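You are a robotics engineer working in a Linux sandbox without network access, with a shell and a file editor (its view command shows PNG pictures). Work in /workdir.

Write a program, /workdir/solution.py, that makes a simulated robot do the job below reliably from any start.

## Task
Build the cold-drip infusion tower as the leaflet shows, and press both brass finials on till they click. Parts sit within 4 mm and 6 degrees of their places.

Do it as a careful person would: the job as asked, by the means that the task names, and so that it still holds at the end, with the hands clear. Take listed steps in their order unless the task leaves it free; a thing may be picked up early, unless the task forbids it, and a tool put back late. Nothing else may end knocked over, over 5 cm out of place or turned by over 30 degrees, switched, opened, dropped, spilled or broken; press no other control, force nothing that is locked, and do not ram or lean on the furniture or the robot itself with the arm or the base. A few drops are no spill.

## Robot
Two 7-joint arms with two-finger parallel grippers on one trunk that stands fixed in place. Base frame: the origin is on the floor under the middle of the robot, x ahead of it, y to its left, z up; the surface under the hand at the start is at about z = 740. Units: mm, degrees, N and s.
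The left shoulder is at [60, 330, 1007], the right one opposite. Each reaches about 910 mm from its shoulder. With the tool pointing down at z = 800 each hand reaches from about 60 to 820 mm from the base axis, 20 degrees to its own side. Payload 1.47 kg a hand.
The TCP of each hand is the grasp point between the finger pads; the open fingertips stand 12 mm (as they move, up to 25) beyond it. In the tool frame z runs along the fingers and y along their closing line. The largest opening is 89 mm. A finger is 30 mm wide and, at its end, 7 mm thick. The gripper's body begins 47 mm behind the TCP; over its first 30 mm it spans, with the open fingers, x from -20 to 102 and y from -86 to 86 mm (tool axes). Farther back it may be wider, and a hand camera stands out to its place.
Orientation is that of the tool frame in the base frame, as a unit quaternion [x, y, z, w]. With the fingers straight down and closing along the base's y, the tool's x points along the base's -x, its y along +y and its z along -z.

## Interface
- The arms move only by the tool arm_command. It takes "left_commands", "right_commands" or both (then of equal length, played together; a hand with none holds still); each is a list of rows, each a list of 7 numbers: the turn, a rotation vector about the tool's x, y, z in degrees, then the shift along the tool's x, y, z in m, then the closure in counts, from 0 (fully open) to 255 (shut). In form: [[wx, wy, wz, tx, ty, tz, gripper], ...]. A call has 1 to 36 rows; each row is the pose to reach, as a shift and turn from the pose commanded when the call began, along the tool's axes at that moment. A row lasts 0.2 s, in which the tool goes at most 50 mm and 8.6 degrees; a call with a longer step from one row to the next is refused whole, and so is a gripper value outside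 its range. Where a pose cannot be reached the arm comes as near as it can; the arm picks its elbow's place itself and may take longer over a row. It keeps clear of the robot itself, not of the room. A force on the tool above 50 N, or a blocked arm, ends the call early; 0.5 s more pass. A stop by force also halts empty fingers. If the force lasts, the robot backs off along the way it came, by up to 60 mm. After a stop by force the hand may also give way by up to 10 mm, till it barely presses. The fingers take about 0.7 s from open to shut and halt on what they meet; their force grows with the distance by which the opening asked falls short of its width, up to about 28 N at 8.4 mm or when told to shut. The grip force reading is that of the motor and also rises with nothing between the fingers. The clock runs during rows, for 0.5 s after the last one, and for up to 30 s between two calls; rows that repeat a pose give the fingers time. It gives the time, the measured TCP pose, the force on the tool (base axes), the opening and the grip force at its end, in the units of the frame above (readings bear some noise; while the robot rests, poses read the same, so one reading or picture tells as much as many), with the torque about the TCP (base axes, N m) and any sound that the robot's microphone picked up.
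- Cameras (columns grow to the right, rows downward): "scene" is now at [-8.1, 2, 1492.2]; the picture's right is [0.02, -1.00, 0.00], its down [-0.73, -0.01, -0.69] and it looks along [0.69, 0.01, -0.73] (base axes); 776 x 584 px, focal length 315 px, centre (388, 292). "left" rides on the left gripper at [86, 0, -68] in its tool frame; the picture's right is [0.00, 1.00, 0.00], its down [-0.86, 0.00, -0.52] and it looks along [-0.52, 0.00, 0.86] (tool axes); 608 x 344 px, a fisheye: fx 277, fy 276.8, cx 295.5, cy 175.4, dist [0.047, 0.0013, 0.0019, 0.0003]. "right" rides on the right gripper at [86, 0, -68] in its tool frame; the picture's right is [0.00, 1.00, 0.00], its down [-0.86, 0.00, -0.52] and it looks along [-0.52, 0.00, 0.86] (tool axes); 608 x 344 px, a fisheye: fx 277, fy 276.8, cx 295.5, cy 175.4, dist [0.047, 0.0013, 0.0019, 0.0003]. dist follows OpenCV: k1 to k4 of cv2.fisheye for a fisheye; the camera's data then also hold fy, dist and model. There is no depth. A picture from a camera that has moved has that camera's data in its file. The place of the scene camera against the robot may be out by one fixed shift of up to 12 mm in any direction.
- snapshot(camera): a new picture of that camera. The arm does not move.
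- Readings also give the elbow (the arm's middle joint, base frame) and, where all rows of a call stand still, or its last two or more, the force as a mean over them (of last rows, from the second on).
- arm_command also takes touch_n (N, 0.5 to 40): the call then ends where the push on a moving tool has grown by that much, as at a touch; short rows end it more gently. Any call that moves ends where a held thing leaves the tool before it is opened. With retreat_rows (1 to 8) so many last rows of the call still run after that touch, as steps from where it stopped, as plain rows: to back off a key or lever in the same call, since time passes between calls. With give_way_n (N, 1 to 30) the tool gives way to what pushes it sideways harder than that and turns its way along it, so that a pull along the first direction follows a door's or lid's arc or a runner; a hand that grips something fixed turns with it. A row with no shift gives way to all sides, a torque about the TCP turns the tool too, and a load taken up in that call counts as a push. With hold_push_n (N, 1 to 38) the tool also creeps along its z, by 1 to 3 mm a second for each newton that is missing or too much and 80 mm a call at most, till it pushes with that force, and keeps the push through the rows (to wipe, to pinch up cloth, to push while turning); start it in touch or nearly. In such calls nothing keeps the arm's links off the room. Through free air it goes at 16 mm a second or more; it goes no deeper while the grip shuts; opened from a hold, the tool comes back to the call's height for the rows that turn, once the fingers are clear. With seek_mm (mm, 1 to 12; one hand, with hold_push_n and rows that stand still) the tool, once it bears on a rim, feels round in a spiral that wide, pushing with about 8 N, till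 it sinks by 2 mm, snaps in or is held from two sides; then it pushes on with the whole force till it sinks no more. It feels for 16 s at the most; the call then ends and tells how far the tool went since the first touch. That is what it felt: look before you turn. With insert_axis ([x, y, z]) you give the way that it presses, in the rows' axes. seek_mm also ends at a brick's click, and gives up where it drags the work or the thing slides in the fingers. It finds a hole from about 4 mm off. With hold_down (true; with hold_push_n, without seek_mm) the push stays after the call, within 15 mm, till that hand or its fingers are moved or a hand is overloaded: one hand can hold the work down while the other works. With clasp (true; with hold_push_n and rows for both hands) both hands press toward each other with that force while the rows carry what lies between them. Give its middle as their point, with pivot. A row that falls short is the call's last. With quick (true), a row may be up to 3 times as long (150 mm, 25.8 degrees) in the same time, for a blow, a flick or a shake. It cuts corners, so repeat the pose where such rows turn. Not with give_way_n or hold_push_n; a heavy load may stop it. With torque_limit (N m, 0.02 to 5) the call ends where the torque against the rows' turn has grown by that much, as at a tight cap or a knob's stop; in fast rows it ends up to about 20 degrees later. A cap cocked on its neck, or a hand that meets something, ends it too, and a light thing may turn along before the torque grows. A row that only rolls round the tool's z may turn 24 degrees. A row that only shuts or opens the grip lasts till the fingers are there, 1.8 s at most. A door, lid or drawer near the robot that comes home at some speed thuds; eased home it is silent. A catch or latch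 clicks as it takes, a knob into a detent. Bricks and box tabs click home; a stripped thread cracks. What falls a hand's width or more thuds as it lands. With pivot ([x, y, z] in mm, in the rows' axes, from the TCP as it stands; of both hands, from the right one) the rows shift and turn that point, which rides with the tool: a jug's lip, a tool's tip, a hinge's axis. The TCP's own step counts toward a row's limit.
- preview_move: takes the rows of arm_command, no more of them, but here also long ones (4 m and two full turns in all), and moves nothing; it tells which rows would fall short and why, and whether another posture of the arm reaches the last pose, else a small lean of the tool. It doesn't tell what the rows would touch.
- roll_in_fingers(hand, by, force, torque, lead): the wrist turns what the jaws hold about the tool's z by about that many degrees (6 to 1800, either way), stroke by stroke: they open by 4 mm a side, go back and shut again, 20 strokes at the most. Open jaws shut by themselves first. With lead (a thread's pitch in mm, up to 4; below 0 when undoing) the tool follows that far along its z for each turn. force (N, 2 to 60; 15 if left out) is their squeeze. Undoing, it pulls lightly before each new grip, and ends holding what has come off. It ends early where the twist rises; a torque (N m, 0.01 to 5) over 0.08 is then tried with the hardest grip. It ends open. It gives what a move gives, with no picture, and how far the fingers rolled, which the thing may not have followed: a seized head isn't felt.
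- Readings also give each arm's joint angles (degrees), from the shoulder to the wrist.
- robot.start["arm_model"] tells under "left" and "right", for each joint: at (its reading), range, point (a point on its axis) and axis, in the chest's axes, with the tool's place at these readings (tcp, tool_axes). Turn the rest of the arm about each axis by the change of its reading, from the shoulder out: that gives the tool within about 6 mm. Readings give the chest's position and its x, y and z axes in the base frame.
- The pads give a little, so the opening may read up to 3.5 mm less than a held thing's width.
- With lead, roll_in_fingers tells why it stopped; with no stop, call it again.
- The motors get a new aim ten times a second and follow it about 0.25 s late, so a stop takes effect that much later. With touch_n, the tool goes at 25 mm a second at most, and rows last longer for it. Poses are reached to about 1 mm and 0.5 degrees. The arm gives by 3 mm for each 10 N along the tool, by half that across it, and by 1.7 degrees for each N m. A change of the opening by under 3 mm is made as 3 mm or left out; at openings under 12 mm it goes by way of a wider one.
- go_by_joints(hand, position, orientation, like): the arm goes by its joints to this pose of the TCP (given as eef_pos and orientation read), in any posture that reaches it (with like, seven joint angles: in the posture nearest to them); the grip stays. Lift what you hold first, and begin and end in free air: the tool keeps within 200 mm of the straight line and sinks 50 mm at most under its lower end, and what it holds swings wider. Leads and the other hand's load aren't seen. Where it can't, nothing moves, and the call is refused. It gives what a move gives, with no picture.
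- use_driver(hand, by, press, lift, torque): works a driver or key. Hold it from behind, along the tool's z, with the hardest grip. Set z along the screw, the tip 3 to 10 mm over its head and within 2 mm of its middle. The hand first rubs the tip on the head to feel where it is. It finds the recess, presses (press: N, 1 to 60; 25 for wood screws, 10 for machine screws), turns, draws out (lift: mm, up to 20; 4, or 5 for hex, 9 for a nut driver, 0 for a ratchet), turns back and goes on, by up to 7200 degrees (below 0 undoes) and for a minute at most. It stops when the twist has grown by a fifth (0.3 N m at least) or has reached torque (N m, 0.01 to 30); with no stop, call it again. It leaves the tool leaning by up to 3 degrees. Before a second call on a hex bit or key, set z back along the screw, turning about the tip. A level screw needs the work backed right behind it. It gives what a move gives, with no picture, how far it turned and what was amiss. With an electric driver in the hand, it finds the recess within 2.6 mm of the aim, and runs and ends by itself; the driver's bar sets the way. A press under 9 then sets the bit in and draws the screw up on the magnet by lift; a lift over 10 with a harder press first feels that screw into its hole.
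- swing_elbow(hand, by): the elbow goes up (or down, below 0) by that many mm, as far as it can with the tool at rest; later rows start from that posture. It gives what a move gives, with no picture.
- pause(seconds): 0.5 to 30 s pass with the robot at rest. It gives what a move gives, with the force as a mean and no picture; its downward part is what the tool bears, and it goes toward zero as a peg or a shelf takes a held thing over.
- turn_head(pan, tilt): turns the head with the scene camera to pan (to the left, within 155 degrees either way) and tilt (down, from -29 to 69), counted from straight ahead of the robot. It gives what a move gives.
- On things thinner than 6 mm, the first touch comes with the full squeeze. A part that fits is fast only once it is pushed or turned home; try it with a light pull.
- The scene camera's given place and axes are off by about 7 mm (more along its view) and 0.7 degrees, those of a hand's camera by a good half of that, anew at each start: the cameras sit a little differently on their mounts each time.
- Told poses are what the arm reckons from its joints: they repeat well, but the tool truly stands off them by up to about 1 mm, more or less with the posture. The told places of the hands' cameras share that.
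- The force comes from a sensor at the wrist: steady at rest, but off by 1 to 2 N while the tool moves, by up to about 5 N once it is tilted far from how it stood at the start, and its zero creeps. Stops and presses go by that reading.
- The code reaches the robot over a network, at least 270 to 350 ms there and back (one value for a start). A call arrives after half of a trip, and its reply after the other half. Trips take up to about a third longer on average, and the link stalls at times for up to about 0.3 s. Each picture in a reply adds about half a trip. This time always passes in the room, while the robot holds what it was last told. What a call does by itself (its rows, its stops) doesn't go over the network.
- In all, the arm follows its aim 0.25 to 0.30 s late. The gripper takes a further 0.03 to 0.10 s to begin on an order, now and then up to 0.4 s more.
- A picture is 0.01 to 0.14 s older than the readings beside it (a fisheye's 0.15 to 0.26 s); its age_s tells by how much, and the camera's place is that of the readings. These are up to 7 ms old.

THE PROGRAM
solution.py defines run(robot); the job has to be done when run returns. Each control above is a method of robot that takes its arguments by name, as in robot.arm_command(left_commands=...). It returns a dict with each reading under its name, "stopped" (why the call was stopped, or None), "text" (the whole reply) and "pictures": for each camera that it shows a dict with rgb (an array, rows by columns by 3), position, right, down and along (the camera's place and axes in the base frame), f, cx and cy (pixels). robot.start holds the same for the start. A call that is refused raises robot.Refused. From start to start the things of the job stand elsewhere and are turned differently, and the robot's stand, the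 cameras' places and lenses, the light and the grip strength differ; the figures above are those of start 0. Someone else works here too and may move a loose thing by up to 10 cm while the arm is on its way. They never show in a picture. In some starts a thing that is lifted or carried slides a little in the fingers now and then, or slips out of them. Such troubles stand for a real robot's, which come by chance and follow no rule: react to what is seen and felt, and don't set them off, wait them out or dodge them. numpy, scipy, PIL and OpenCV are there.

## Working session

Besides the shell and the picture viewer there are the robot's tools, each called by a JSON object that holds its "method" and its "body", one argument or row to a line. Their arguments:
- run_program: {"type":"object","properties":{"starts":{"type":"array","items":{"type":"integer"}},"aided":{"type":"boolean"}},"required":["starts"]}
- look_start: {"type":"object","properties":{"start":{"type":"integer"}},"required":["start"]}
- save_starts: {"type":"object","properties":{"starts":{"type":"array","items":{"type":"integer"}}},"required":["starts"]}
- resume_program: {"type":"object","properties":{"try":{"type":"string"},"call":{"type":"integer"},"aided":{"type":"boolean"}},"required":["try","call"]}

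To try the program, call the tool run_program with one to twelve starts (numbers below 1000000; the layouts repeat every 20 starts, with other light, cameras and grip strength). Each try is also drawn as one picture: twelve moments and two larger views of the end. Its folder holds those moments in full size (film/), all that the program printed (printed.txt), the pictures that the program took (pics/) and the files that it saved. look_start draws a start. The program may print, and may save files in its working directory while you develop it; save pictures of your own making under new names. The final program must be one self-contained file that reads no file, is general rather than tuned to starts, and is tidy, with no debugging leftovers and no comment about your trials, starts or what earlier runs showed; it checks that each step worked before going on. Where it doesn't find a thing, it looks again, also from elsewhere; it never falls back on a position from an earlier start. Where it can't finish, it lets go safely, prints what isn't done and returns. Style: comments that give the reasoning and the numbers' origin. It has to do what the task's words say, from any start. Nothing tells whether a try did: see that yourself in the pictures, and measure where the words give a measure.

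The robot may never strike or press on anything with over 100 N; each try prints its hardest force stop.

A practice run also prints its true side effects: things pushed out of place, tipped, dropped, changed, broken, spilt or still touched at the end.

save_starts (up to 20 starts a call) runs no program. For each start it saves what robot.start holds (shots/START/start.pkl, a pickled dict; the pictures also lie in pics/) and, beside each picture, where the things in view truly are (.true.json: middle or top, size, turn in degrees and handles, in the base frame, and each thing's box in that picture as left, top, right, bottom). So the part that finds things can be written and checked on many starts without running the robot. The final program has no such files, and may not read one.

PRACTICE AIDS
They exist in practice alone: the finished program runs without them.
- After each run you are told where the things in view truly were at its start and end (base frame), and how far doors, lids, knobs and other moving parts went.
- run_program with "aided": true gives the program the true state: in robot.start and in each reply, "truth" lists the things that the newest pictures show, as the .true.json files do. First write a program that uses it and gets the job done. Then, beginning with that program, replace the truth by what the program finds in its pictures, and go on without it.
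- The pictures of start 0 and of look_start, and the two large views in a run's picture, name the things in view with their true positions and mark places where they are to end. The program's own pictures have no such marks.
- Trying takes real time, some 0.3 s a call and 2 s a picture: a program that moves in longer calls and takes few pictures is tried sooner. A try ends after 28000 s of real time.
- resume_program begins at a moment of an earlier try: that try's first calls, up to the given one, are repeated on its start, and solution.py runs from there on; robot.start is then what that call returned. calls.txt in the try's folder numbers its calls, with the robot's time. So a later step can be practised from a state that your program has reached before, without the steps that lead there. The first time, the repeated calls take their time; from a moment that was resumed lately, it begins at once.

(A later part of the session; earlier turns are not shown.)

```bash
cd /workdir && cat src/e_find.py
```

```text
# ------------------------------------------------------------------ finding things

# Which of the maps in `material_maps` shows each material.
CHANNEL = {"red": 0, "brass": 1, "valve": 1, "dark": 2, "black": 2, "glass": 3, "steel": 3}
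CELL = 4.0  # mm between the places tried
LAYER = 6.0  # mm between the heights sampled
# Where parts can be: all that the two hands reach in front of the robot.
AREA = np.array([[200.0, -640], [940, 600]])


def ramp(values, low, high):
    return np.clip((values - low) / (high - low), 0, 1)


def tints(rgb):
    """Logarithms of red over green and green over blue, which shade hardly changes."""
    return -np.diff(np.log(rgb + 6), axis=-1)


def learn_cast(views):
    """The table is grey and fills most of the work area, so its median tint is the cast."""
    grid = np.mgrid[420:740:10, -350:350:10, TABLE:TABLE + 1].reshape(3, -1).T
    colours = [view.sample(view.rgb, view.project(grid))[view.sees(grid, [])] for view in views]
    views[0].camera.cast = np.median(tints(np.vstack(colours)), axis=0)


def material_maps(view):
    """How much each pixel looks like red wood, brass, something dark, and glass or steel."""
    warm, yellow = np.moveaxis(tints(view.rgb) - view.camera.cast, -1, 0)
    grey = 1 - ramp(np.hypot(warm, yellow), 0.08, 0.2)
    light = np.log(view.rgb.mean(2) + 6)
    light -= np.median(light[(grey > 0.5) & (view.clear > 0)])
    dark = ramp(-light, 0.45, 1.1)
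    # Glass and steel are as grey as the table, but for their fine lines.
    lines = abs(cv2.GaussianBlur(light, (0, 0), 0.8) - cv2.GaussianBlur(light, (0, 0), 2.5))
    # Paper has such lines too, but is warmer; near coloured things the lines are theirs.
    plain = cv2.erode(grey * (1 - dark), np.ones((7, 7))) * ramp(-cv2.GaussianBlur(warm, (0, 0), 3), -0.035, -0.01)
    marks = cv2.GaussianBlur(ramp(lines, 0.008, 0.03) * plain, (0, 0), 1.5)
    return np.dstack([ramp(warm - 0.75 * yellow, 0.02, 0.1), ramp(yellow - warm, 0.03, 0.38), dark, marks]).astype(np.float32)


class Volume:
    """The materials that several pictures show, averaged at each point over an area.

    `taken` are points known to lie in other things.
    """

    def __init__(self, views, area=AREA, taken=np.empty((0, 3))):
        self.views, self.taken, self.layers = views, taken, {}
        self.maps = [material_maps(view) for view in views]
        self.grid = np.moveaxis(np.mgrid[area[0, 0]:area[1, 0]:CELL, area[0, 1]:area[1, 1]:CELL, 0:1], 0, -1)[:, :, 0]

    def layer(self, z):
        if z not in self.layers:
            points, total, count = self.grid + z * Z, 0, 0.02
            for view, maps in zip(self.views, self.maps):
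                pixels = view.project(points)
                # Nearer pictures show more, and count for more.
                weight = view.sample(view.clear, pixels) * (400 / norm(points - view.eye)) ** 2
                total, count = total + view.sample(maps, pixels) * weight[..., None], count + weight
            self.layers[z] = (total / count[..., None]).astype(np.float32)
        return self.layers[z]

    def match(self, shape, pose):
        """For each place: how much more of its materials lies within the shape than round it."""
        reach = CELL * np.ceil(shape.size / CELL + 5)
        cells = np.moveaxis(np.mgrid[-reach:reach + 1:CELL, -reach:reach + 1:CELL, 0:1], 0, -1)[:, :, 0]
        heights = np.arange(TABLE + LAYER / 2, apply(pose, shape.skin)[:, 2].max(), LAYER)
        local = apply(inverse(pose), cells + heights[:, None, None, None] * Z)
        scores = []
        faint = ("glass", "valve") if pose[2, 2] > 0.9 else ("glass",)  # a standing reservoir shades its valve
        pieces = [piece for piece in shape.pieces if piece.material not in faint] or shape.pieces
        for channel in {CHANNEL[piece.material] for piece in pieces}:
            depth = np.max([p.depth(local) for p in pieces if CHANNEL[p.material] == channel], axis=0)
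            # Lines spread beyond the body that draws them.
            within = ramp(depth + (7 if channel == CHANNEL["glass"] else 0), -2, 1)
            if shape.racked and pose[2, 2] > 0.99 and pose[2, 3] == TABLE + shape.racked:
                within[heights < TABLE + 36] = 0  # hidden in its holder
            near, far = (ndimage.maximum_filter(within, (1, size, size)) for size in (3, 7))
            kernels = within / within.sum() - (far - near) / (far - near).sum()
            scores.append(sum(cv2.filter2D(self.layer(z)[..., channel], -1, kernel, borderType=cv2.BORDER_CONSTANT)
                              for z, kernel in zip(heights, kernels) if kernel.any()))
        return np.prod(np.maximum(scores, 0), axis=0) ** (1 / len(scores))

    def clearness(self, thing):
        """1, or less where the thing's glass should be but the pictures show wood or black."""
        glass = thing.skin[thing.shape.materials == "glass"]
        if not len(glass):
            return 1.0
        murk = [view.sample(maps, view.project(glass))[view.sees(glass, [])][:, [0, 2]].max(1)
                for view, maps in zip(self.views, self.maps)]
        return (1 - np.concatenate([*murk, [0]]).mean()) ** 2

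    def candidates(self, shape, others, count, astray):
        """The best matches clear of other things, as (score, thing); some share a place."""
        peaks = []
        for pose in shape.resting_poses(astray):
            score = self.match(shape, pose)
            tops = np.argwhere((score == ndimage.maximum_filter(score, 7)) & (score > 0.05))
            tops = sorted(map(tuple, tops), key=lambda cell: -score[cell])[:count]
            peaks += [(score[cell], Thing(shape, shift(self.grid[cell]) @ pose, astray)) for cell in tops]
        chosen = []
        # Most things stand as they were laid out, so the many ways to lie must not crowd those out.
        for upright, quota in ((True, count // 2), (False, count)):
            for score, thing in sorted(peaks, key=lambda peak: -peak[0]):
                if len(chosen) == quota:
                    break
                rivals = [other for _, other in chosen if norm(thing.centre - other.centre) < 30]
                fresh = all(angle(thing.pose[:3, 2], other.pose[:3, 2]) > 19 for other in rivals)
                if fresh and len(rivals) < max(4, count // 3) and (thing.lean < 20 or not upright):
                    if not any(map(thing.overlaps, others)) and np.sum(thing.depth(self.taken) > 0) < 10:
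                        chosen.append((score, thing))
        return chosen


def resting_spread(thing):
    """How a thing at rest may be off from a rough pose: turns about x, y, z and shifts."""
    if thing.astray:
        return [8, 8, 10, 8, 8, 6]
    if thing.shape.flat:
        return [0, 0, 8, 8, 8, 0]
    return [0.3, 0.3, 0, 8, 8, 0] if thing.lean < 20 else [1, 1, 15, 8, 8, 0.3]


# How many matches to try, and whether in odd poses. Each round is for when the ones before have failed.
ROUNDS = [(16, False), (64, False), (24, True)]


def search(shape, volume, others, count, astray):
    """Things of this shape that the pictures may show, as (belief, thing), best first."""
    found = []
    for colour, thing in volume.candidates(shape, others, count, astray):
        views = [view for view in volume.views if view.sees(thing.skin[::20], []).mean() > 0.5]
        views = sorted(views, key=lambda view: norm(view.eye - thing.centre))[:6]
        if views:
            # The ends of a long flat part may be far out, since colour tells its heading poorly.
            for reach in (10, 4) if shape.flat else (4,):
                edges = fit(thing, views, resting_spread(thing), others, reach=reach)
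            thing.note = (colour, edges)  # dev
            # A finial is mostly found lying, and all else standing.
            likelihood = 0.65 if astray else 1 if (thing.lean > 20) == (shape is FINIAL) else 0.8
            found.append((np.sqrt(colour) * edges * volume.clearness(thing) * likelihood, thing))
    return sorted(found, key=lambda pair: -pair[0])


CHANCE = 0.2  # the share of its edges that a part may seem to show where it is not


def end_on(thing, view):
    """Whether a glass is seen from its open end. It then shows only what its wall bends towards the eye."""
    return thing.shape.glassy and angle(view.eye - thing.centre, thing.pose[:3, 2]) < 12


def plain(thing, view=None):
    """The share of its edges that a part shows at the least from close by; glass shows fewer."""
    return CHANCE if view and end_on(thing, view) else 0.33 if thing.shape.glassy else 0.45


def locate(part, view, others, clutter):
    """Measures a loose part from close by, and looks round for it if it is not there.

    Returns the share of its edges that were found.
    """
    def measured(thing):
        return fit(thing, [view], resting_spread(thing), others, reach=6), thing

    share, best = measured(Thing(part.shape, part.pose, part.astray))
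    # Things get moved by up to 100 mm. Clutter close to the part may be the part itself, wrongly posed.
    volume = Volume([view], part.centre[:2] + [[-150], [150]], clutter[norm(clutter - part.centre) > 90])
    for count, astray in ROUNDS:
        for _, rival in search(part.shape, volume, others, count // 2, astray):
            # Where the part shows plainly, only a better pose at that same place can replace it.
            if share < plain(part) or rival.overlaps(best):
                # It must win clearly, and the more so in an odd pose, which is freer to fit.
                value = measured(rival)[0] * min(volume.clearness(rival) / 0.8, 1) - (0.15 if astray else 0.08)
                if value > max(share, 0.8 * plain(part)):
                    share, best = value, rival
        if share > plain(part) + 0.1:
            break
    share, best = measured(best)
    part.pose, part.astray = best.pose, best.astray
    return share


def find_slide(part, view, pads, pulled, play, bumped):
    """Measures a held part, which can slide along the pads by `play` and swing between them.

    `pads` is the tool's frame, moved to where the part was gripped. One picture tells little
    along its sight, so the likely ways are tried first: down, or along `pulled`, which in the
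    tool's frame was down when it was lifted; once `bumped`, up and round too.
    """
    spread = np.array([0.5, 1.5, 1 if part.shape.flat else 0.3, 0.6, 0.5, 0.6])
    down, local = unit(-pads[2, :3] * [1, 0, 1]), inverse(pads) @ part.pose
    share = fit(part, [view], spread, frame=pads, reach=3)
    # Mostly it has not moved, so a rival has to win by more than the count's own scatter.
    scatter = 0.8 * np.sqrt(len(view.model_edges(part, [])[0]))
    best = view.evidence(part, 1) + scatter
    likely = [down, pulled] if angle(pulled, down) > 20 else [down]
    fan = [turn(aside * Y)[:3, :3] @ down for aside in range(-30, 31, 10)]
    for ways, loose in () if end_on(part, view) else ((likely, bumped), (fan, True)):
        rivals = [(Thing(part.shape, pads @ shift(far * way) @ turn(swing * Y) @ local), far * way, swing)
                  for way in ways for far in np.arange(-8 * bumped, play, 2)
                  for swing in (range(-24, 25, 6) if loose else [0])]
        for rival, slide, swing in sorted(rivals, key=lambda rival: -view.evidence(rival[0], 2))[:4]:
            value = fit(rival, [view], spread * [1, 1 + loose, 1, 1.5, 1, 1.5], frame=pads @ shift(slide), reach=3)
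            evidence = view.evidence(rival, 1) - 0.2 * (norm(slide) + abs(swing) / 3)
            if evidence > best:
                best, share, part.pose = evidence, value, rival.pose
        # The wide search is for a part that still shows poorly; glass always does, and would mislead it.
        if share > plain(part) + 0.2 or part.shape.glassy:
            break
        best += scatter / 2
    return share


def stereo(a, b):
    """Points on whatever stands on the table, from two pictures taken side by side."""
    across = unit(b.eye - a.eye)
    ahead = unit(a.pose[:3, 2] - across * (a.pose[:3, 2] @ across))
    # Both are redrawn so that a point shows in the same row: columns are angles along the baseline.
    step, disparities = 1 / a.picture["f"], 112
    pitch, sweep = np.mgrid[-1.1:1.1:step, -1.12 - disparities * step:1.12:step]
    rays = (np.sin(sweep)[..., None] * across + np.cos(sweep)[..., None]
            * (np.cos(pitch)[..., None] * ahead + np.sin(pitch)[..., None] * np.cross(ahead, across)))
    images, clear = [], []
    for view in (a, b):
        pixels = view.project(view.eye + rays)
        images.append(view.sample(np.log(view.rgb + 20), pixels))
        clear.append(view.sample(view.clear, pixels) > 0)
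    matcher = cv2.StereoSGBM_create(0, disparities, 5, 600, 2400, 1, 63, 20, 40, 1)
    disparity = matcher.compute(*(np.clip((image - 3) * 97, 0, 255).astype(np.uint8) for image in images)) / 16
    # Only sharp edges across the baseline are trusted: bare surfaces and shadows mislead.
    slopes = [[norm(cv2.Sobel(image, cv2.CV_32F, *way, scale=1 / 8)) for way in ((1, 0), (0, 1))] for image in images]
    sharp = [in_row > np.maximum(0.07, 0.4 * in_column) for in_row, in_column in slopes]
    rows, columns = np.nonzero(clear[0] & sharp[0] & (disparity > 15))
    shifts = disparity[rows, columns]
    good = (clear[1] & sharp[1])[rows, (columns - shifts).round().astype(int)]
    ranges = norm(b.eye - a.eye) * np.cos(sweep[rows, columns] - shifts * step) / np.sin(shifts * step)
    points = (a.eye + rays[rows, columns] * ranges[:, None])[good]
    return points[(points[:, 2] > TABLE + 14) & (points[:, 2] < TABLE + 290) & (points[:, 0] > AREA[0, 0] + 40)]


def find_clutter(pairs, views, things):
    """Points that fill all else on the table, from its top down: holders, leaflets, bottles."""
    points = np.vstack([stereo(a, b) for a, b in pairs])
    points = points[thin_out(points, 3)]
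    # The parts have shapes of their own, and must not leave a ghost when they are taken.
    points = points[np.all([thing.depth(points) < -14 for thing in things], axis=0)]
    # A mismatch hangs in the air: from other sides, bare table shows in its place.
    seen, busy = 0, 0
    for view in views:
        contrast = cv2.morphologyEx(np.log(view.rgb + 20), cv2.MORPH_GRADIENT, np.ones((5, 5))).max(2)
        visible = view.sees(points, [])
        seen, busy = seen + visible, busy + visible * (view.sample(contrast, view.project(points)) > 0.15)
    points = points[(busy >= 0.85 * seen) & (seen > 2)]
    for radius, least in ((15, 6), (40, 20)):
        points = points[cKDTree(points).query_ball_point(points, radius, return_length=True) >= least]
    columns = points[:, None] - np.outer(range(0, 290, 8), Z)
    # Nothing stands on a part, so a point that hangs over one is a mismatch too.
    columns = columns[np.all([thing.depth(columns.reshape(-1, 3)).reshape(columns.shape[:2]).max(1) < 0
                              for thing in things], axis=0)]
    columns = columns[columns[..., 2] > TABLE]
    return columns[thin_out(columns, 8)]


def find_wall(views):
    """The y at which the grey table meets the wall on its left; far off if it doesn't."""
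    strip = np.moveaxis(np.mgrid[480:800:10, 380:900:2, TABLE:TABLE + 1], 0, -1)[:, :, 0]
    colour = [np.where(view.sample(view.clear, view.project(strip)) > 0,
                       np.sum(tints(view.sample(view.rgb, view.project(strip))) - view.camera.cast, -1), np.nan)
              for view in views]
    colour = np.ma.median(np.ma.masked_invalid(np.vstack(colour)), axis=0).filled(1)
    return strip[0, np.flatnonzero(ndimage.median_filter(colour, 15) < 0.1).max(initial=0), 1]
```

```bash
cd /workdir && cat src/h_job.py
```

```text
# ------------------------------------------------------------------ the job

# Costs of plans: an easy one has a deep grip and room to spare; beyond the tight
# one the fingers would pass within a millimetre or two of something.
EASY, TIGHT = 200, 300
MOST_TROUBLES = 12
MOST_TROUBLES = 6  # dev


def survey_poses(side):
    """Tool poses that look over the table from above all that stands on it.

    The first two and the last three are 80 mm apart, for stereo. They face many ways,
    which is what shows how the camera sits.
    """
    return [tool_pose([400, 70 * side, 1090], -170 * side, -12), tool_pose([400, -10 * side, 1090], -170 * side, -12),
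            tool_pose([560, 60 * side, 1080], -90 * side, 10), tool_pose([520, 120 * side, 1080], 50 * side),
            *(tool_pose([x, y * side, 1070], 0, 30) for x, y in ((560, 220), (560, 300), (480, 300)))]


def close_poses(room, aside):
    """Tool poses that look at this arm's side of the table patch by patch, also behind the tower."""
    poses = []
    for x, y in itertools.product((340, 570, 800), (-50, 160, 370)):
        patch = aside + [x, y * SIDE[room.arm.name], TABLE + 30]
        # The patch is then in the picture's middle, and the fingertips stay above the tallest loose part.
        options = np.array([tool_pose(patch, yaw, tilt) @ shift([60, 0, -190])
                            for yaw in range(0, 360, 30) for tilt in (0, 20, 40)])
        costs = rate_moves(room, np.stack([options, options], 1), 89)[1]
        if costs.min() < EASY / 2:
            poses.append(options[costs.argmin()])
    return poses


def pick_chain(tool):
    """Tool poses to look from, to grasp at, and to lift to: out of any holder."""
    return [tool @ shift(-BACK_OFF * Z), tool, shift(45 * Z) @ tool]


def place_chain(seat, spin, grip):
    """Tool poses to look from, to enter from, to let go at, and to draw back to."""
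    tool = seat.pose @ turn(spin * Z) @ inverse(grip)
    over = shift((seat.depth + 5) * Z) @ tool
    # From a little way back the part does not hide its seat from the camera.
    return [shift(18 * Z + 30 * unit(np.cross(tool[:3, 1], Z))) @ over, over, tool, tool @ shift(-BACK_OFF * Z)]


def plan_place(room, seat, hold, grip):
    """The best cost, spin about the part's own axis, and first posture for a part held like this."""
    spins = (0, 180) if seat.shape.flat else range(0, 360, 15)
    chains = np.array([place_chain(seat, spin, grip) for spin in spins])
    postures, costs = rate_moves(room, chains, hold.release)
    # A level hand that reaches across the tower has its middle behind the camera.
    costs += 1.5 * np.maximum(chains[:, 0, :3, 2] @ seat.pose[:3, 0] * seat.along - 20, 0)
    # A finger that met the table first would let the part fall the rest of the way.
    spheres = hand_spheres(hold.width)
    costs += 15 * np.maximum(TABLE - (apply(chains[:, 2], spheres[:, :3])[..., 2] - spheres[:, 3]).min(1), 0)
    return costs.min(), spins[costs.argmin()], postures[costs.argmin()]


Plan = namedtuple("Plan", "cost arm part hold choice posture goal")


def plan_pick(room, goal, part, hold):
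    """The best plan for this room's arm to bring a part to a seat or a spot."""
    choices = hold.choices(part)
    grasps = np.array([hold.grasp(part.pose, *choice) for choice in choices])
    postures, costs = rate_moves(room, np.array([pick_chain(part.pose @ grasp) for grasp in grasps]), hold.approach)
    spheres = hand_spheres(hold.approach)
    costs[(part.shape.depth(apply(grasps, spheres[:, :3])) + spheres[:, 3]).max(1) > 0] = np.inf
    placing = {}
    for k in np.flatnonzero(np.isfinite(costs)):
        tilt, key = choices[k][1], choices[k][0 if part.shape.flat else 1:]  # a round part goes in at any yaw
        if key not in placing:
            # With the camera far under the hand, it sees the seat too flatly and comes near the tower.
            blind = tilt < -45 and isinstance(goal, Seat)
            placing[key] = np.inf if blind else plan_place(room, goal, hold, inverse(grasps[k]))[0]
        # Upright hands grip and see best.
        lean = sum(angle((pose @ grasps[k])[:3, 2], -Z) for pose in (part.pose, goal.pose)) + (20 if tilt < 0 else 0)
        shallow = hold.shallowness(grasps[k])
        costs[k] += placing[key] + 0.4 * lean + 20 * shallow
        costs[k] += 300 * (not part.shape.flat) * max(3.5 - hold.depth + shallow, 0)  # a round thing is squeezed out
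        costs[k] += 50 * (part.shape.glassy and abs(tilt - 46) < 12)  # it would be seen from its open end
    return Plan(costs.min(), room.arm, part, hold, choices[costs.argmin()], postures[costs.argmin()], goal)


class Builder:
    # Where to try next when a part will not go in, in mm along and across the camera's
    # sight. The chamfers catch about 2 mm, and the pictures tell least along the sight.
    NUDGES = [(0, 0), (0, 0), (2, 0), (-2, 0), (0, 2), (0, -2), (3.5, 0), (-3.5, 0)]

    def __init__(self, robot):
        self.robot, self.scene = robot, Scene()
        self.arms = [Arm(robot, name) for name in SIDE]
        self.cameras = {name: Camera() for name in SIDE}
        self.surveys = 0
        self.origin = None  # the spot from which the held part was taken
        self.early_moves = 0  # how often it was planned to move a finial before its turn

    # ---- looking and moving

    def other(self, arm):
        return self.arms[arm is self.arms[0]]

    def room(self, arm):
        other = self.other(arm)
        return Room(arm, other, other.joints, self.scene.points(arm.load), self.scene.wall)

    def planned_room(self, arm, scene, part):
        """The room for handling a part, once the other arm rests."""
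        other = self.other(arm)
        return Room(arm, other, REST, scene.points(part), scene.wall)

    def look(self, arm):
        if arm.load:
            arm.load.pose = arm.pose @ arm.grip
        picture = self.robot.snapshot(camera=arm.name)["pictures"][arm.name]
        return View(picture, self.cameras[arm.name], arm.pose, arm.width)

    def travel(self, arm, joints, pose=None):
        """Goes through free air to a posture, with whatever the hand holds."""
        spheres = hand_spheres(arm.width)
        if arm.load:
            load = apply(arm.grip, arm.load.shape.skin[thin_out(arm.load.shape.skin, 10)])
            spheres = np.vstack([spheres, np.column_stack([load, np.full(len(load), 2)])])
        arm.doubts.append(joints)
        *stops, _ = self.room(arm).route(joints, spheres)
        for stop in stops:
            arm.swing(stop)
        arm.swing(joints, pose)
        arm.doubts.pop()

    def rest(self, arm):
        if abs(arm.joints - REST).max() > 5:
            self.travel(arm, REST)

    def sweep(self, arm, closely=False):
        """Pictures of the table from this hand; each new survey takes them from other places."""
        top = self.scene.points()[:, 2].max(initial=0) if self.scene.base else 0
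        aside = 45 * turn(137 * self.surveys * Z)[:3, 0] * (self.surveys > 0)
        raised, views = shift(aside + np.clip(top - 1010, 0, 40) * Z), []
        self.rest(self.other(arm))
        for pose in close_poses(self.room(arm), aside) if closely else raised @ survey_poses(SIDE[arm.name]):
            posture, reached = arm.solve(pose[None])
            if reached[0] and self.room(arm).arm_gaps(posture)[0] > 5:
                self.travel(arm, posture[0], pose)
                views.append(self.look(arm))
        return views

    def survey(self, closely):
        """Finds where all is. To look `closely` takes longer, but shows what is faint or hidden from afar."""
        for arm in self.arms:
            if arm.closure:
                self.rest(arm)
                arm.set_width(89)
        sweeps = [self.sweep(arm) for arm in self.arms]
        for views in sweeps:
            learn_cast(views)
        self.surveys += 1
        self.scene.update(sweeps)
        if closely:
            self.scene.update(sweeps, [view for arm in self.arms for view in self.sweep(arm, closely)])

    # ---- taking a part

    def best_plan(self, scene, goal, parts):
        """The cheapest way for either arm to bring one of these parts; spare holds are a last resort."""
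        plans = []
        for part in parts:
            rooms = [self.planned_room(arm, scene, part) for arm in self.arms]
            for rank, hold in enumerate(holds_for(part)):
                if rank == 0 or min(plan.cost for plan in plans) > TIGHT:
                    found = [plan_pick(room, goal, part, hold) for room in rooms]
                    plans += [plan._replace(cost=plan.cost + 100 * bool(rank)) for plan in found]
        return min(plans, key=lambda plan: plan.cost)

    def detour(self, scene, direct):
        """A plan that sets the part down where its way in this scene is easier; else the direct one."""
        part, best = direct.part, (direct.cost, direct)
        before = part.pose
        for spots in itertools.islice(self.scene.spots(part), 8):
            for spot in spots:
                part.pose = spot.pose
                onward = self.best_plan(scene, direct.goal, [part]).cost
                part.pose = before
                if onward < best[0] - 20:
                    # The harder of the two ways counts, and a little more for there being two.
                    plan = self.best_plan(self.scene, spot, [part])
                    best = min(best, (max(onward, plan.cost) + 20, plan), key=lambda pair: pair[0])
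            if best[0] < EASY:
                break
        print("SPOT", direct.cost, best[0], best[1].goal.pose[:3, 2:].T)  # dev
        return best[1]

    def make_way(self, direct):
        """A plan that takes away a loose part which hems in the wanted one; else the direct plan."""
        wanted = direct.part.centre
        near = [part for part in self.scene.loose if part.pose is not None and 0 < norm(part.centre - wanted) < 130]
        for part in sorted(near, key=lambda part: norm(part.centre - wanted)):
            standing = shift(part.centre * [-1, -1, 0]) @ part.pose
            for spot in itertools.chain(*itertools.islice(self.scene.spots(part, [standing]), 6)):
                if not spot.snug and norm(spot.pose[:3, 3] - wanted) > 160:
                    plan = self.best_plan(self.scene, spot, [part])
                    if plan.cost < TIGHT:
                        return plan
        return direct

    def plan_ahead(self):
        """A plan to move a finial that the tower would shut in, if there is one."""
        future = self.scene.foreseen(FINIAL)
        for part in future.loose:
            if part.shape is FINIAL and part.pose is not None and self.early_moves < 6:
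                plan = self.best_plan(future, future.empty_seats()[0], [part])
                plan = self.detour(future, plan) if plan.cost > EASY else plan
                if isinstance(plan.goal, Spot):
                    self.early_moves += 1
                    return plan
        return None

    def plan(self, seat):
        parts = [part for part in self.scene.loose if part.shape is seat.shape and part.pose is not None]
        if not parts:
            raise Trouble(f"no {seat.shape.name} is to be seen")
        plan = self.best_plan(self.scene, seat, parts)
        if plan.cost > TIGHT:
            plan = self.detour(self.scene, plan)
        if plan.cost > TIGHT:
            plan = self.make_way(plan)
        if not np.isfinite(plan.cost):
            self.scene.phantoms.append(Thing(seat.shape, plan.part.pose))
            raise Trouble(f"no grasp brings the {seat.shape.name} to its place")
        return plan

    def pick(self, plan):
        """Picks up the plan's part; False if it lies elsewhere than was thought, so that a new plan is needed."""
        _, arm, part, hold, choice, posture, _ = plan
        print("PICK", part.shape.name, arm.name, np.round(plan.cost), np.round(choice), hold.height, hold.approach, posture.round(), "call", _DEV["n"])  # dev
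        before, tool = Thing(part.shape, part.pose), part.pose @ hold.grasp(part.pose, *choice)
        self.rest(self.other(arm))
        arm.set_width(hold.approach)
        self.travel(arm, posture, pick_chain(tool)[0])
        view = self.look(arm)
        share = locate(part, view, self.scene.things(part), self.scene.clutter)
        print("   look", round(share, 2), "moved", part.centre - before.centre, part.astray, dev_err(part))  # dev
        if share < 0.8 * plain(part, view):
            self.scene.phantoms.append(before)
            raise Trouble(f"the {part.shape.name} is not where it was seen")
        self.scene.clutter = self.scene.clutter[part.depth(self.scene.clutter) < -6]  # its own edges, if it was wrongly posed
        spin, move = difference(tool, part.pose @ hold.grasp(part.pose, *choice))
        return norm(move) < 6 and norm(spin) < 10 and self.grasp(arm, part, hold, choice)

    def grasp(self, arm, part, hold, choice):
        """Goes in from where the hand has looked, and lifts the part; False if it has been moved."""
        start = arm.pose
        arm.doubts.append(arm.joints)
        touched = arm.line(part.pose @ hold.grasp(part.pose, *choice), step=5, touch_n=5)
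        seen, view = Thing(part.shape, part.pose), self.look(arm)
        spread = np.minimum(resting_spread(part), [2, 2, 2, 1.5, 1.5, 1.5])
        share = fit(seen, [view], spread, self.scene.things(part), reach=6)
        print("   near", round(share, 2), "moved", seen.centre - part.centre, dev_err(seen), touched)  # dev
        if touched or share < 0.7 * plain(part, view):
            arm.line(start)
            if touched:
                raise Trouble(f"something is in the way of the {part.shape.name}")
            return False
        part.pose = seen.pose
        tool = part.pose @ hold.grasp(part.pose, *choice)
        if norm(tool[:3, 3] - arm.pose[:3, 3]) > 2:
            arm.line(tool, step=2, touch_n=5)
        arm.set_width(0)
        print("   grip", arm.width, np.concatenate(difference(tool, arm.pose)))  # dev
        if abs(arm.width - hold.width) > 4:
            arm.set_width(hold.approach)
            arm.line(start)
            raise Trouble(f"the fingers did not close on the {part.shape.name}")
        arm.doubts.pop()
        # The jaws centre the part between them and square it to their pads.
        grip = inverse(arm.pose) @ part.pose
        pivot = apply(grip, hold.height * Z)[0]
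        square = turn(np.degrees(np.cross(grip[:3, 2], grip[:3, 2] * [1, 0, 1])))
        arm.load, arm.hold, arm.pulled, arm.bumped = part, hold, unit(-arm.pose[2, :3] * [1, 0, 1]), False
        arm.grip = shift(pivot * [1, 0, 1]) @ square @ shift(-pivot) @ grip
        self.origin = None if part.astray else Spot(part.shape, part.pose)
        return self.lift(arm)

    def lift(self, arm):
        """Lifts what has been gripped. If it slides far, it is put back, to be gripped anew."""
        part, low, rested, grip, width = arm.load, arm.pose, arm.load.pose, arm.grip, arm.width
        arm.line(pick_chain(low)[2], step=10)
        self.measure_load(arm)
        slid = norm(apply(arm.grip, arm.hold.height * Z) - apply(grip, arm.hold.height * Z))[0]
        loose = slid > 6 or abs(arm.width - width) > 2.5
        part.slides += loose
        # A standing part that has also swung would miss its holder, or topple.
        swung = angle(rested[:3, 2], Z) < 45 and angle(rested[:3, 2], part.pose[:3, 2]) > 5
        if not loose or swung or part.slides > 2:
            return True
        print("   SLID", round(slid, 1), arm.width, width)  # dev
        arm.line(low, step=2, touch_n=4)
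        part.pose, arm.load = rested, None
        arm.set_width(arm.hold.approach)
        arm.line(arm.pose @ shift(-BACK_OFF * Z))
        return False

    # ---- setting it down

    def measure_load(self, arm):
        """Finds how the part sits in the fingers; returns the picture, and how well it showed there."""
        view, part = self.look(arm), arm.load
        pads = arm.pose @ shift(apply(arm.grip, arm.hold.height * Z)[0] * [1, 0, 1])
        before = dev_err(part)  # dev
        play = part.shape.height - arm.hold.height + arm.hold.depth
        share = find_slide(part, view, pads, arm.pulled, play, arm.bumped)
        print("   held", round(share, 2), np.concatenate(difference(pads, part.pose @ inverse(arm.grip) @ inverse(view.tool) @ pads)), "before", before, "after", dev_err(part))  # dev
        arm.grip = inverse(arm.pose) @ part.pose
        return view, share

    def hover(self, arm, seat):
        """Brings the part near its seat and measures both; returns the spin with which it goes in."""
        for _ in range(4):
            cost, spin, posture = plan_place(self.room(arm), seat, arm.hold, arm.grip)
            print("PLACE", np.round(cost), spin, posture.round(), "call", _DEV["n"])  # dev
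            if not np.isfinite(cost):
                break
            self.travel(arm, posture, place_chain(seat, spin, arm.grip)[0])
            view, share = self.measure_load(arm)
            if seat.on:
                if share < CHANCE:
                    raise Trouble(f"it does not show how the {seat.shape.name} sits in the fingers")
                self.scene.measure_seat(seat, view)
                self.scene.check_vessels(view)
            turned, move = difference(arm.pose, place_chain(seat, spin, arm.grip)[0])
            if norm(turned) < 5 and norm(move) < 12:
                return spin
        raise Trouble(f"the {seat.shape.name} can't be brought to its place as it is held")

    def lower(self, arm, seat):
        """Lowers the part by feel till it rests on its seat, trying round about if it is caught."""
        allowed = min(seat.depth / 2, 6)  # a part that is caught on the rim stands twice as high
        for attempt, nudge in enumerate(self.NUDGES):
            spin = self.hover(arm, seat)
            _, over, seated, _ = place_chain(seat, spin, arm.grip)
            sight = unit(np.cross(Z, seated[:3, 1]))
            nudged = shift(nudge[0] * sight + nudge[1] * seated[:3, 1])
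            arm.line(nudged @ over, step=10)
            print("   over", nudge, (arm.pose @ arm.grip - nudged @ over @ arm.grip)[:3, 3], dev_tip(self, arm, seat))  # dev
            # Slowly where it enters and where it lands, since a stop takes a quarter second.
            heights = [seat.depth + 5]
            while heights[-1] > -5:
                slow = not 6 < heights[-1] < seat.depth - 3
                heights.append(heights[-1] - (1.3 if slow else min(4.5, heights[-1] - 5)))
            touched = arm.command([shift(height * Z) @ nudged @ seated for height in heights[1:]], touch_n=5)
            short = arm.pose[2, 3] - seated[2, 3]
            print("   down", round(short, 1), touched, arm.read("force"), arm.width, dev_text(arm))  # dev
            if not seat.snug:
                return
            if short > allowed or not touched:
                # It may have slid in the fingers and be home all the same.
                self.measure_load(arm)
                short = arm.load.pose[2, 3] - seat.pose[2, 3]
                print("   short", round(short, 1))  # dev
            if short < allowed and angle((arm.pose @ arm.grip)[:3, 2], seat.pose[:3, 2]) < 5:
                return
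            arm.line(shift((over[2, 3] - arm.pose[2, 3] + 15) * Z) @ arm.pose, step=5)
            if attempt == 0:
                arm.doubts.append(arm.joints)  # from another side, the pictures err in another way
        arm.doubts.append(arm.joints)
        raise Trouble(f"the {seat.shape.name} does not go into its place")

    def place(self, arm, seat):
        part, clicks = arm.load, arm.clicks
        self.lower(arm, seat)
        part.pose, part.astray, arm.load = seat.pose, False, None
        if seat.on:
            self.scene.loose.remove(part)
            seat.part, seat.filled = part, True
            seat.unclicked, seat.presses = part.shape is FINIAL and arm.clicks == clicks, 0
        arm.set_width(arm.hold.release)
        if part.lean > 45:
            self.robot.pause(seconds=2)  # the fingers, barely open, keep it from rolling away
        arm.line(arm.pose @ shift(-BACK_OFF * Z))
        if not seat.on:
            locate(part, self.look(arm), self.scene.things(part), self.scene.clutter)
            print("   put", part.centre - apply(seat.pose, part.shape.centre)[0], dev_err(part))  # dev
            return
        seat.checked = self.scene.sits(seat, [self.look(arm)])
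        if not seat.checked:
            raise Trouble(f"the {part.shape.name} does not seem to sit in its place")

    def press(self, seat):
        """Presses a finial down with the shut fingertips until it clicks."""
        finial = seat.part

        def tool(yaw, tilt):
            # A hand that has to lean to reach so far presses with the lower edge of its tips.
            return tool_pose(finial.top, yaw, tilt) @ shift([15 * (tilt > 0), 0, -fingertip(0)])

        angles = np.array(list(itertools.product(range(0, 360, 15), range(0, 61, 15))))
        chains = np.array([[shift(40 * Z) @ tool(*pair), tool(*pair)] for pair in angles])
        plans = []
        for arm in self.arms:
            postures, costs = rate_moves(self.planned_room(arm, self.scene, finial), chains, 60)
            k = np.argmin(costs + angles[:, 1])
            plans.append((costs[k] + angles[k, 1], angles[k], postures[k], arm))
        cost, pair, posture, arm = min(plans, key=lambda plan: plan[0])
        print("PRESS", arm.name, np.round(cost), pair, posture.round(), "call", _DEV["n"])  # dev
        if not np.isfinite(cost):
            raise Trouble("no hand reaches the top of the finial")
        self.rest(self.other(arm))
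        arm.set_width(60)  # to see between the fingers
        self.travel(arm, posture, shift(40 * Z) @ tool(*pair))
        view = self.look(arm)
        self.scene.measure_seat(seat, view)
        finial.pose = seat.pose
        share = fit(finial, [view], [0, 0, 0, 1, 1, 0.5], self.scene.things(finial), reach=4)
        print("   finial", round(share, 2), dev_err(finial))  # dev
        if share < 0.6 * plain(finial):
            raise Trouble("the finial is not on its pin")
        arm.set_width(0)
        arm.line(shift(6 * Z) @ tool(*pair), step=10)
        idle, clicks = arm.read("force")[2], arm.clicks
        arm.line(shift(-6 * Z) @ tool(*pair), step=1, touch_n=3)
        start, pushed = arm.pose, np.zeros(3)
        seat.presses += 1
        try:
            for _ in range(25):
                force, drift = arm.read("force")[2] - idle, (arm.pose - start)[:3, 3]
                print("   push", round(force, 1), drift, dev_text(arm))  # dev
                # Push fits take 45 N at most; the finial has only 2 mm to go.
                if arm.clicks > clicks or force > 45 or norm(drift) > 6:
                    break
                # The arm gives by 3 mm or more for 10 N, and sideways too, which would tip the tower.
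                step = -drift * [1, 1, 0] - np.clip(0.3 * (48 - force), 1, 4) * Z
                arm.command([shift(step) @ arm.pose] * 3)
                pushed += step
        finally:
            seat.unclicked = arm.clicks == clicks
            arm.line(shift(-pushed * (not arm.reading["stopped"])) @ arm.pose, step=5)
            arm.line(shift(40 * Z) @ arm.pose)
        if seat.unclicked:
            arm.doubts.append(posture)
            raise Trouble("the finial did not click")

    # ---- all of it

    def let_go(self):
        """Sets down what a hand holds: where it came from, on a free spot, or just as it hangs in the fingers."""
        for arm in self.arms:
            if arm.load:
                room, part = self.room(arm), arm.load
                hanging = tool_pose([0, 0, 0], 0) @ arm.grip
                lowest = min(apply(hanging, part.shape.skin)[:, 2].min(), -fingertip(arm.width))
                spots = itertools.chain([self.origin] if self.origin else [], *self.scene.spots(part),
                                        *self.scene.spots(part, [shift((TABLE - lowest) * Z) @ hanging]))
                spot = next((spot for spot in spots if plan_place(room, spot, arm.hold, arm.grip)[0] < TIGHT), None)
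                self.origin = None  # it gets one attempt only
                if not spot:
                    raise Trouble(f"there is nowhere to set the {part.shape.name} down")
                self.place(arm, spot)

    def work_on(self, seat):
        """Takes one step towards getting this seat done."""
        if seat.part:
            self.press(seat)
        else:
            # The posts are the first parts to stand in the hands' way.
            plan = seat.shape is LONG_POST and self.plan_ahead() or self.plan(seat)
            if self.pick(plan):
                self.place(plan.arm, plan.goal)

    def build(self):
        """Works through the leaflet. After any trouble it frees its hands and surveys anew."""
        troubles, in_a_row, sure = 0, 0, False
        for _ in range(60):  # fifteen steps do if all goes well
            dev_checkpoint(self, sure)  # dev
            try:
                if not sure:
                    self.let_go()
                    self.survey(closely=in_a_row > 1)
                    sure = True
                seat = next((seat for seat in self.scene.seats if seat.pending), None)
                if seat is None:
                    return
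                self.work_on(seat)
                in_a_row = 0
                for arm in self.arms:
                    arm.doubts.clear()
            except (Trouble, self.robot.Refused, ValueError, cv2.error) as trouble:  # the last two: a useless picture
                print(f"Trouble: {trouble}.")
                print(_tb.format_exc()) if isinstance(trouble, (ValueError, cv2.error)) else 0  # dev
                troubles, in_a_row, sure = troubles + 1, in_a_row + 1, False
                if troubles == MOST_TROUBLES:
                    return

    def finish(self):
        """Leaves the hands empty and clear, and tells what isn't done."""
        for step in (self.let_go, *(lambda arm=arm: self.rest(arm) for arm in self.arms)):
            try:
                step()
            except (Trouble, self.robot.Refused) as trouble:
                print(f"Trouble: {trouble}.")
        missing = [seat.shape.name + (" (not clicked)" if seat.part else "") for seat in self.scene.seats
                   if not seat.part or seat.unclicked]
        print("Not done: " + ", ".join(missing) + "." if missing else "The tower is built.")


def run(robot):
    builder = Builder(robot)
    try:
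        builder.build()
    finally:
        builder.finish()
```

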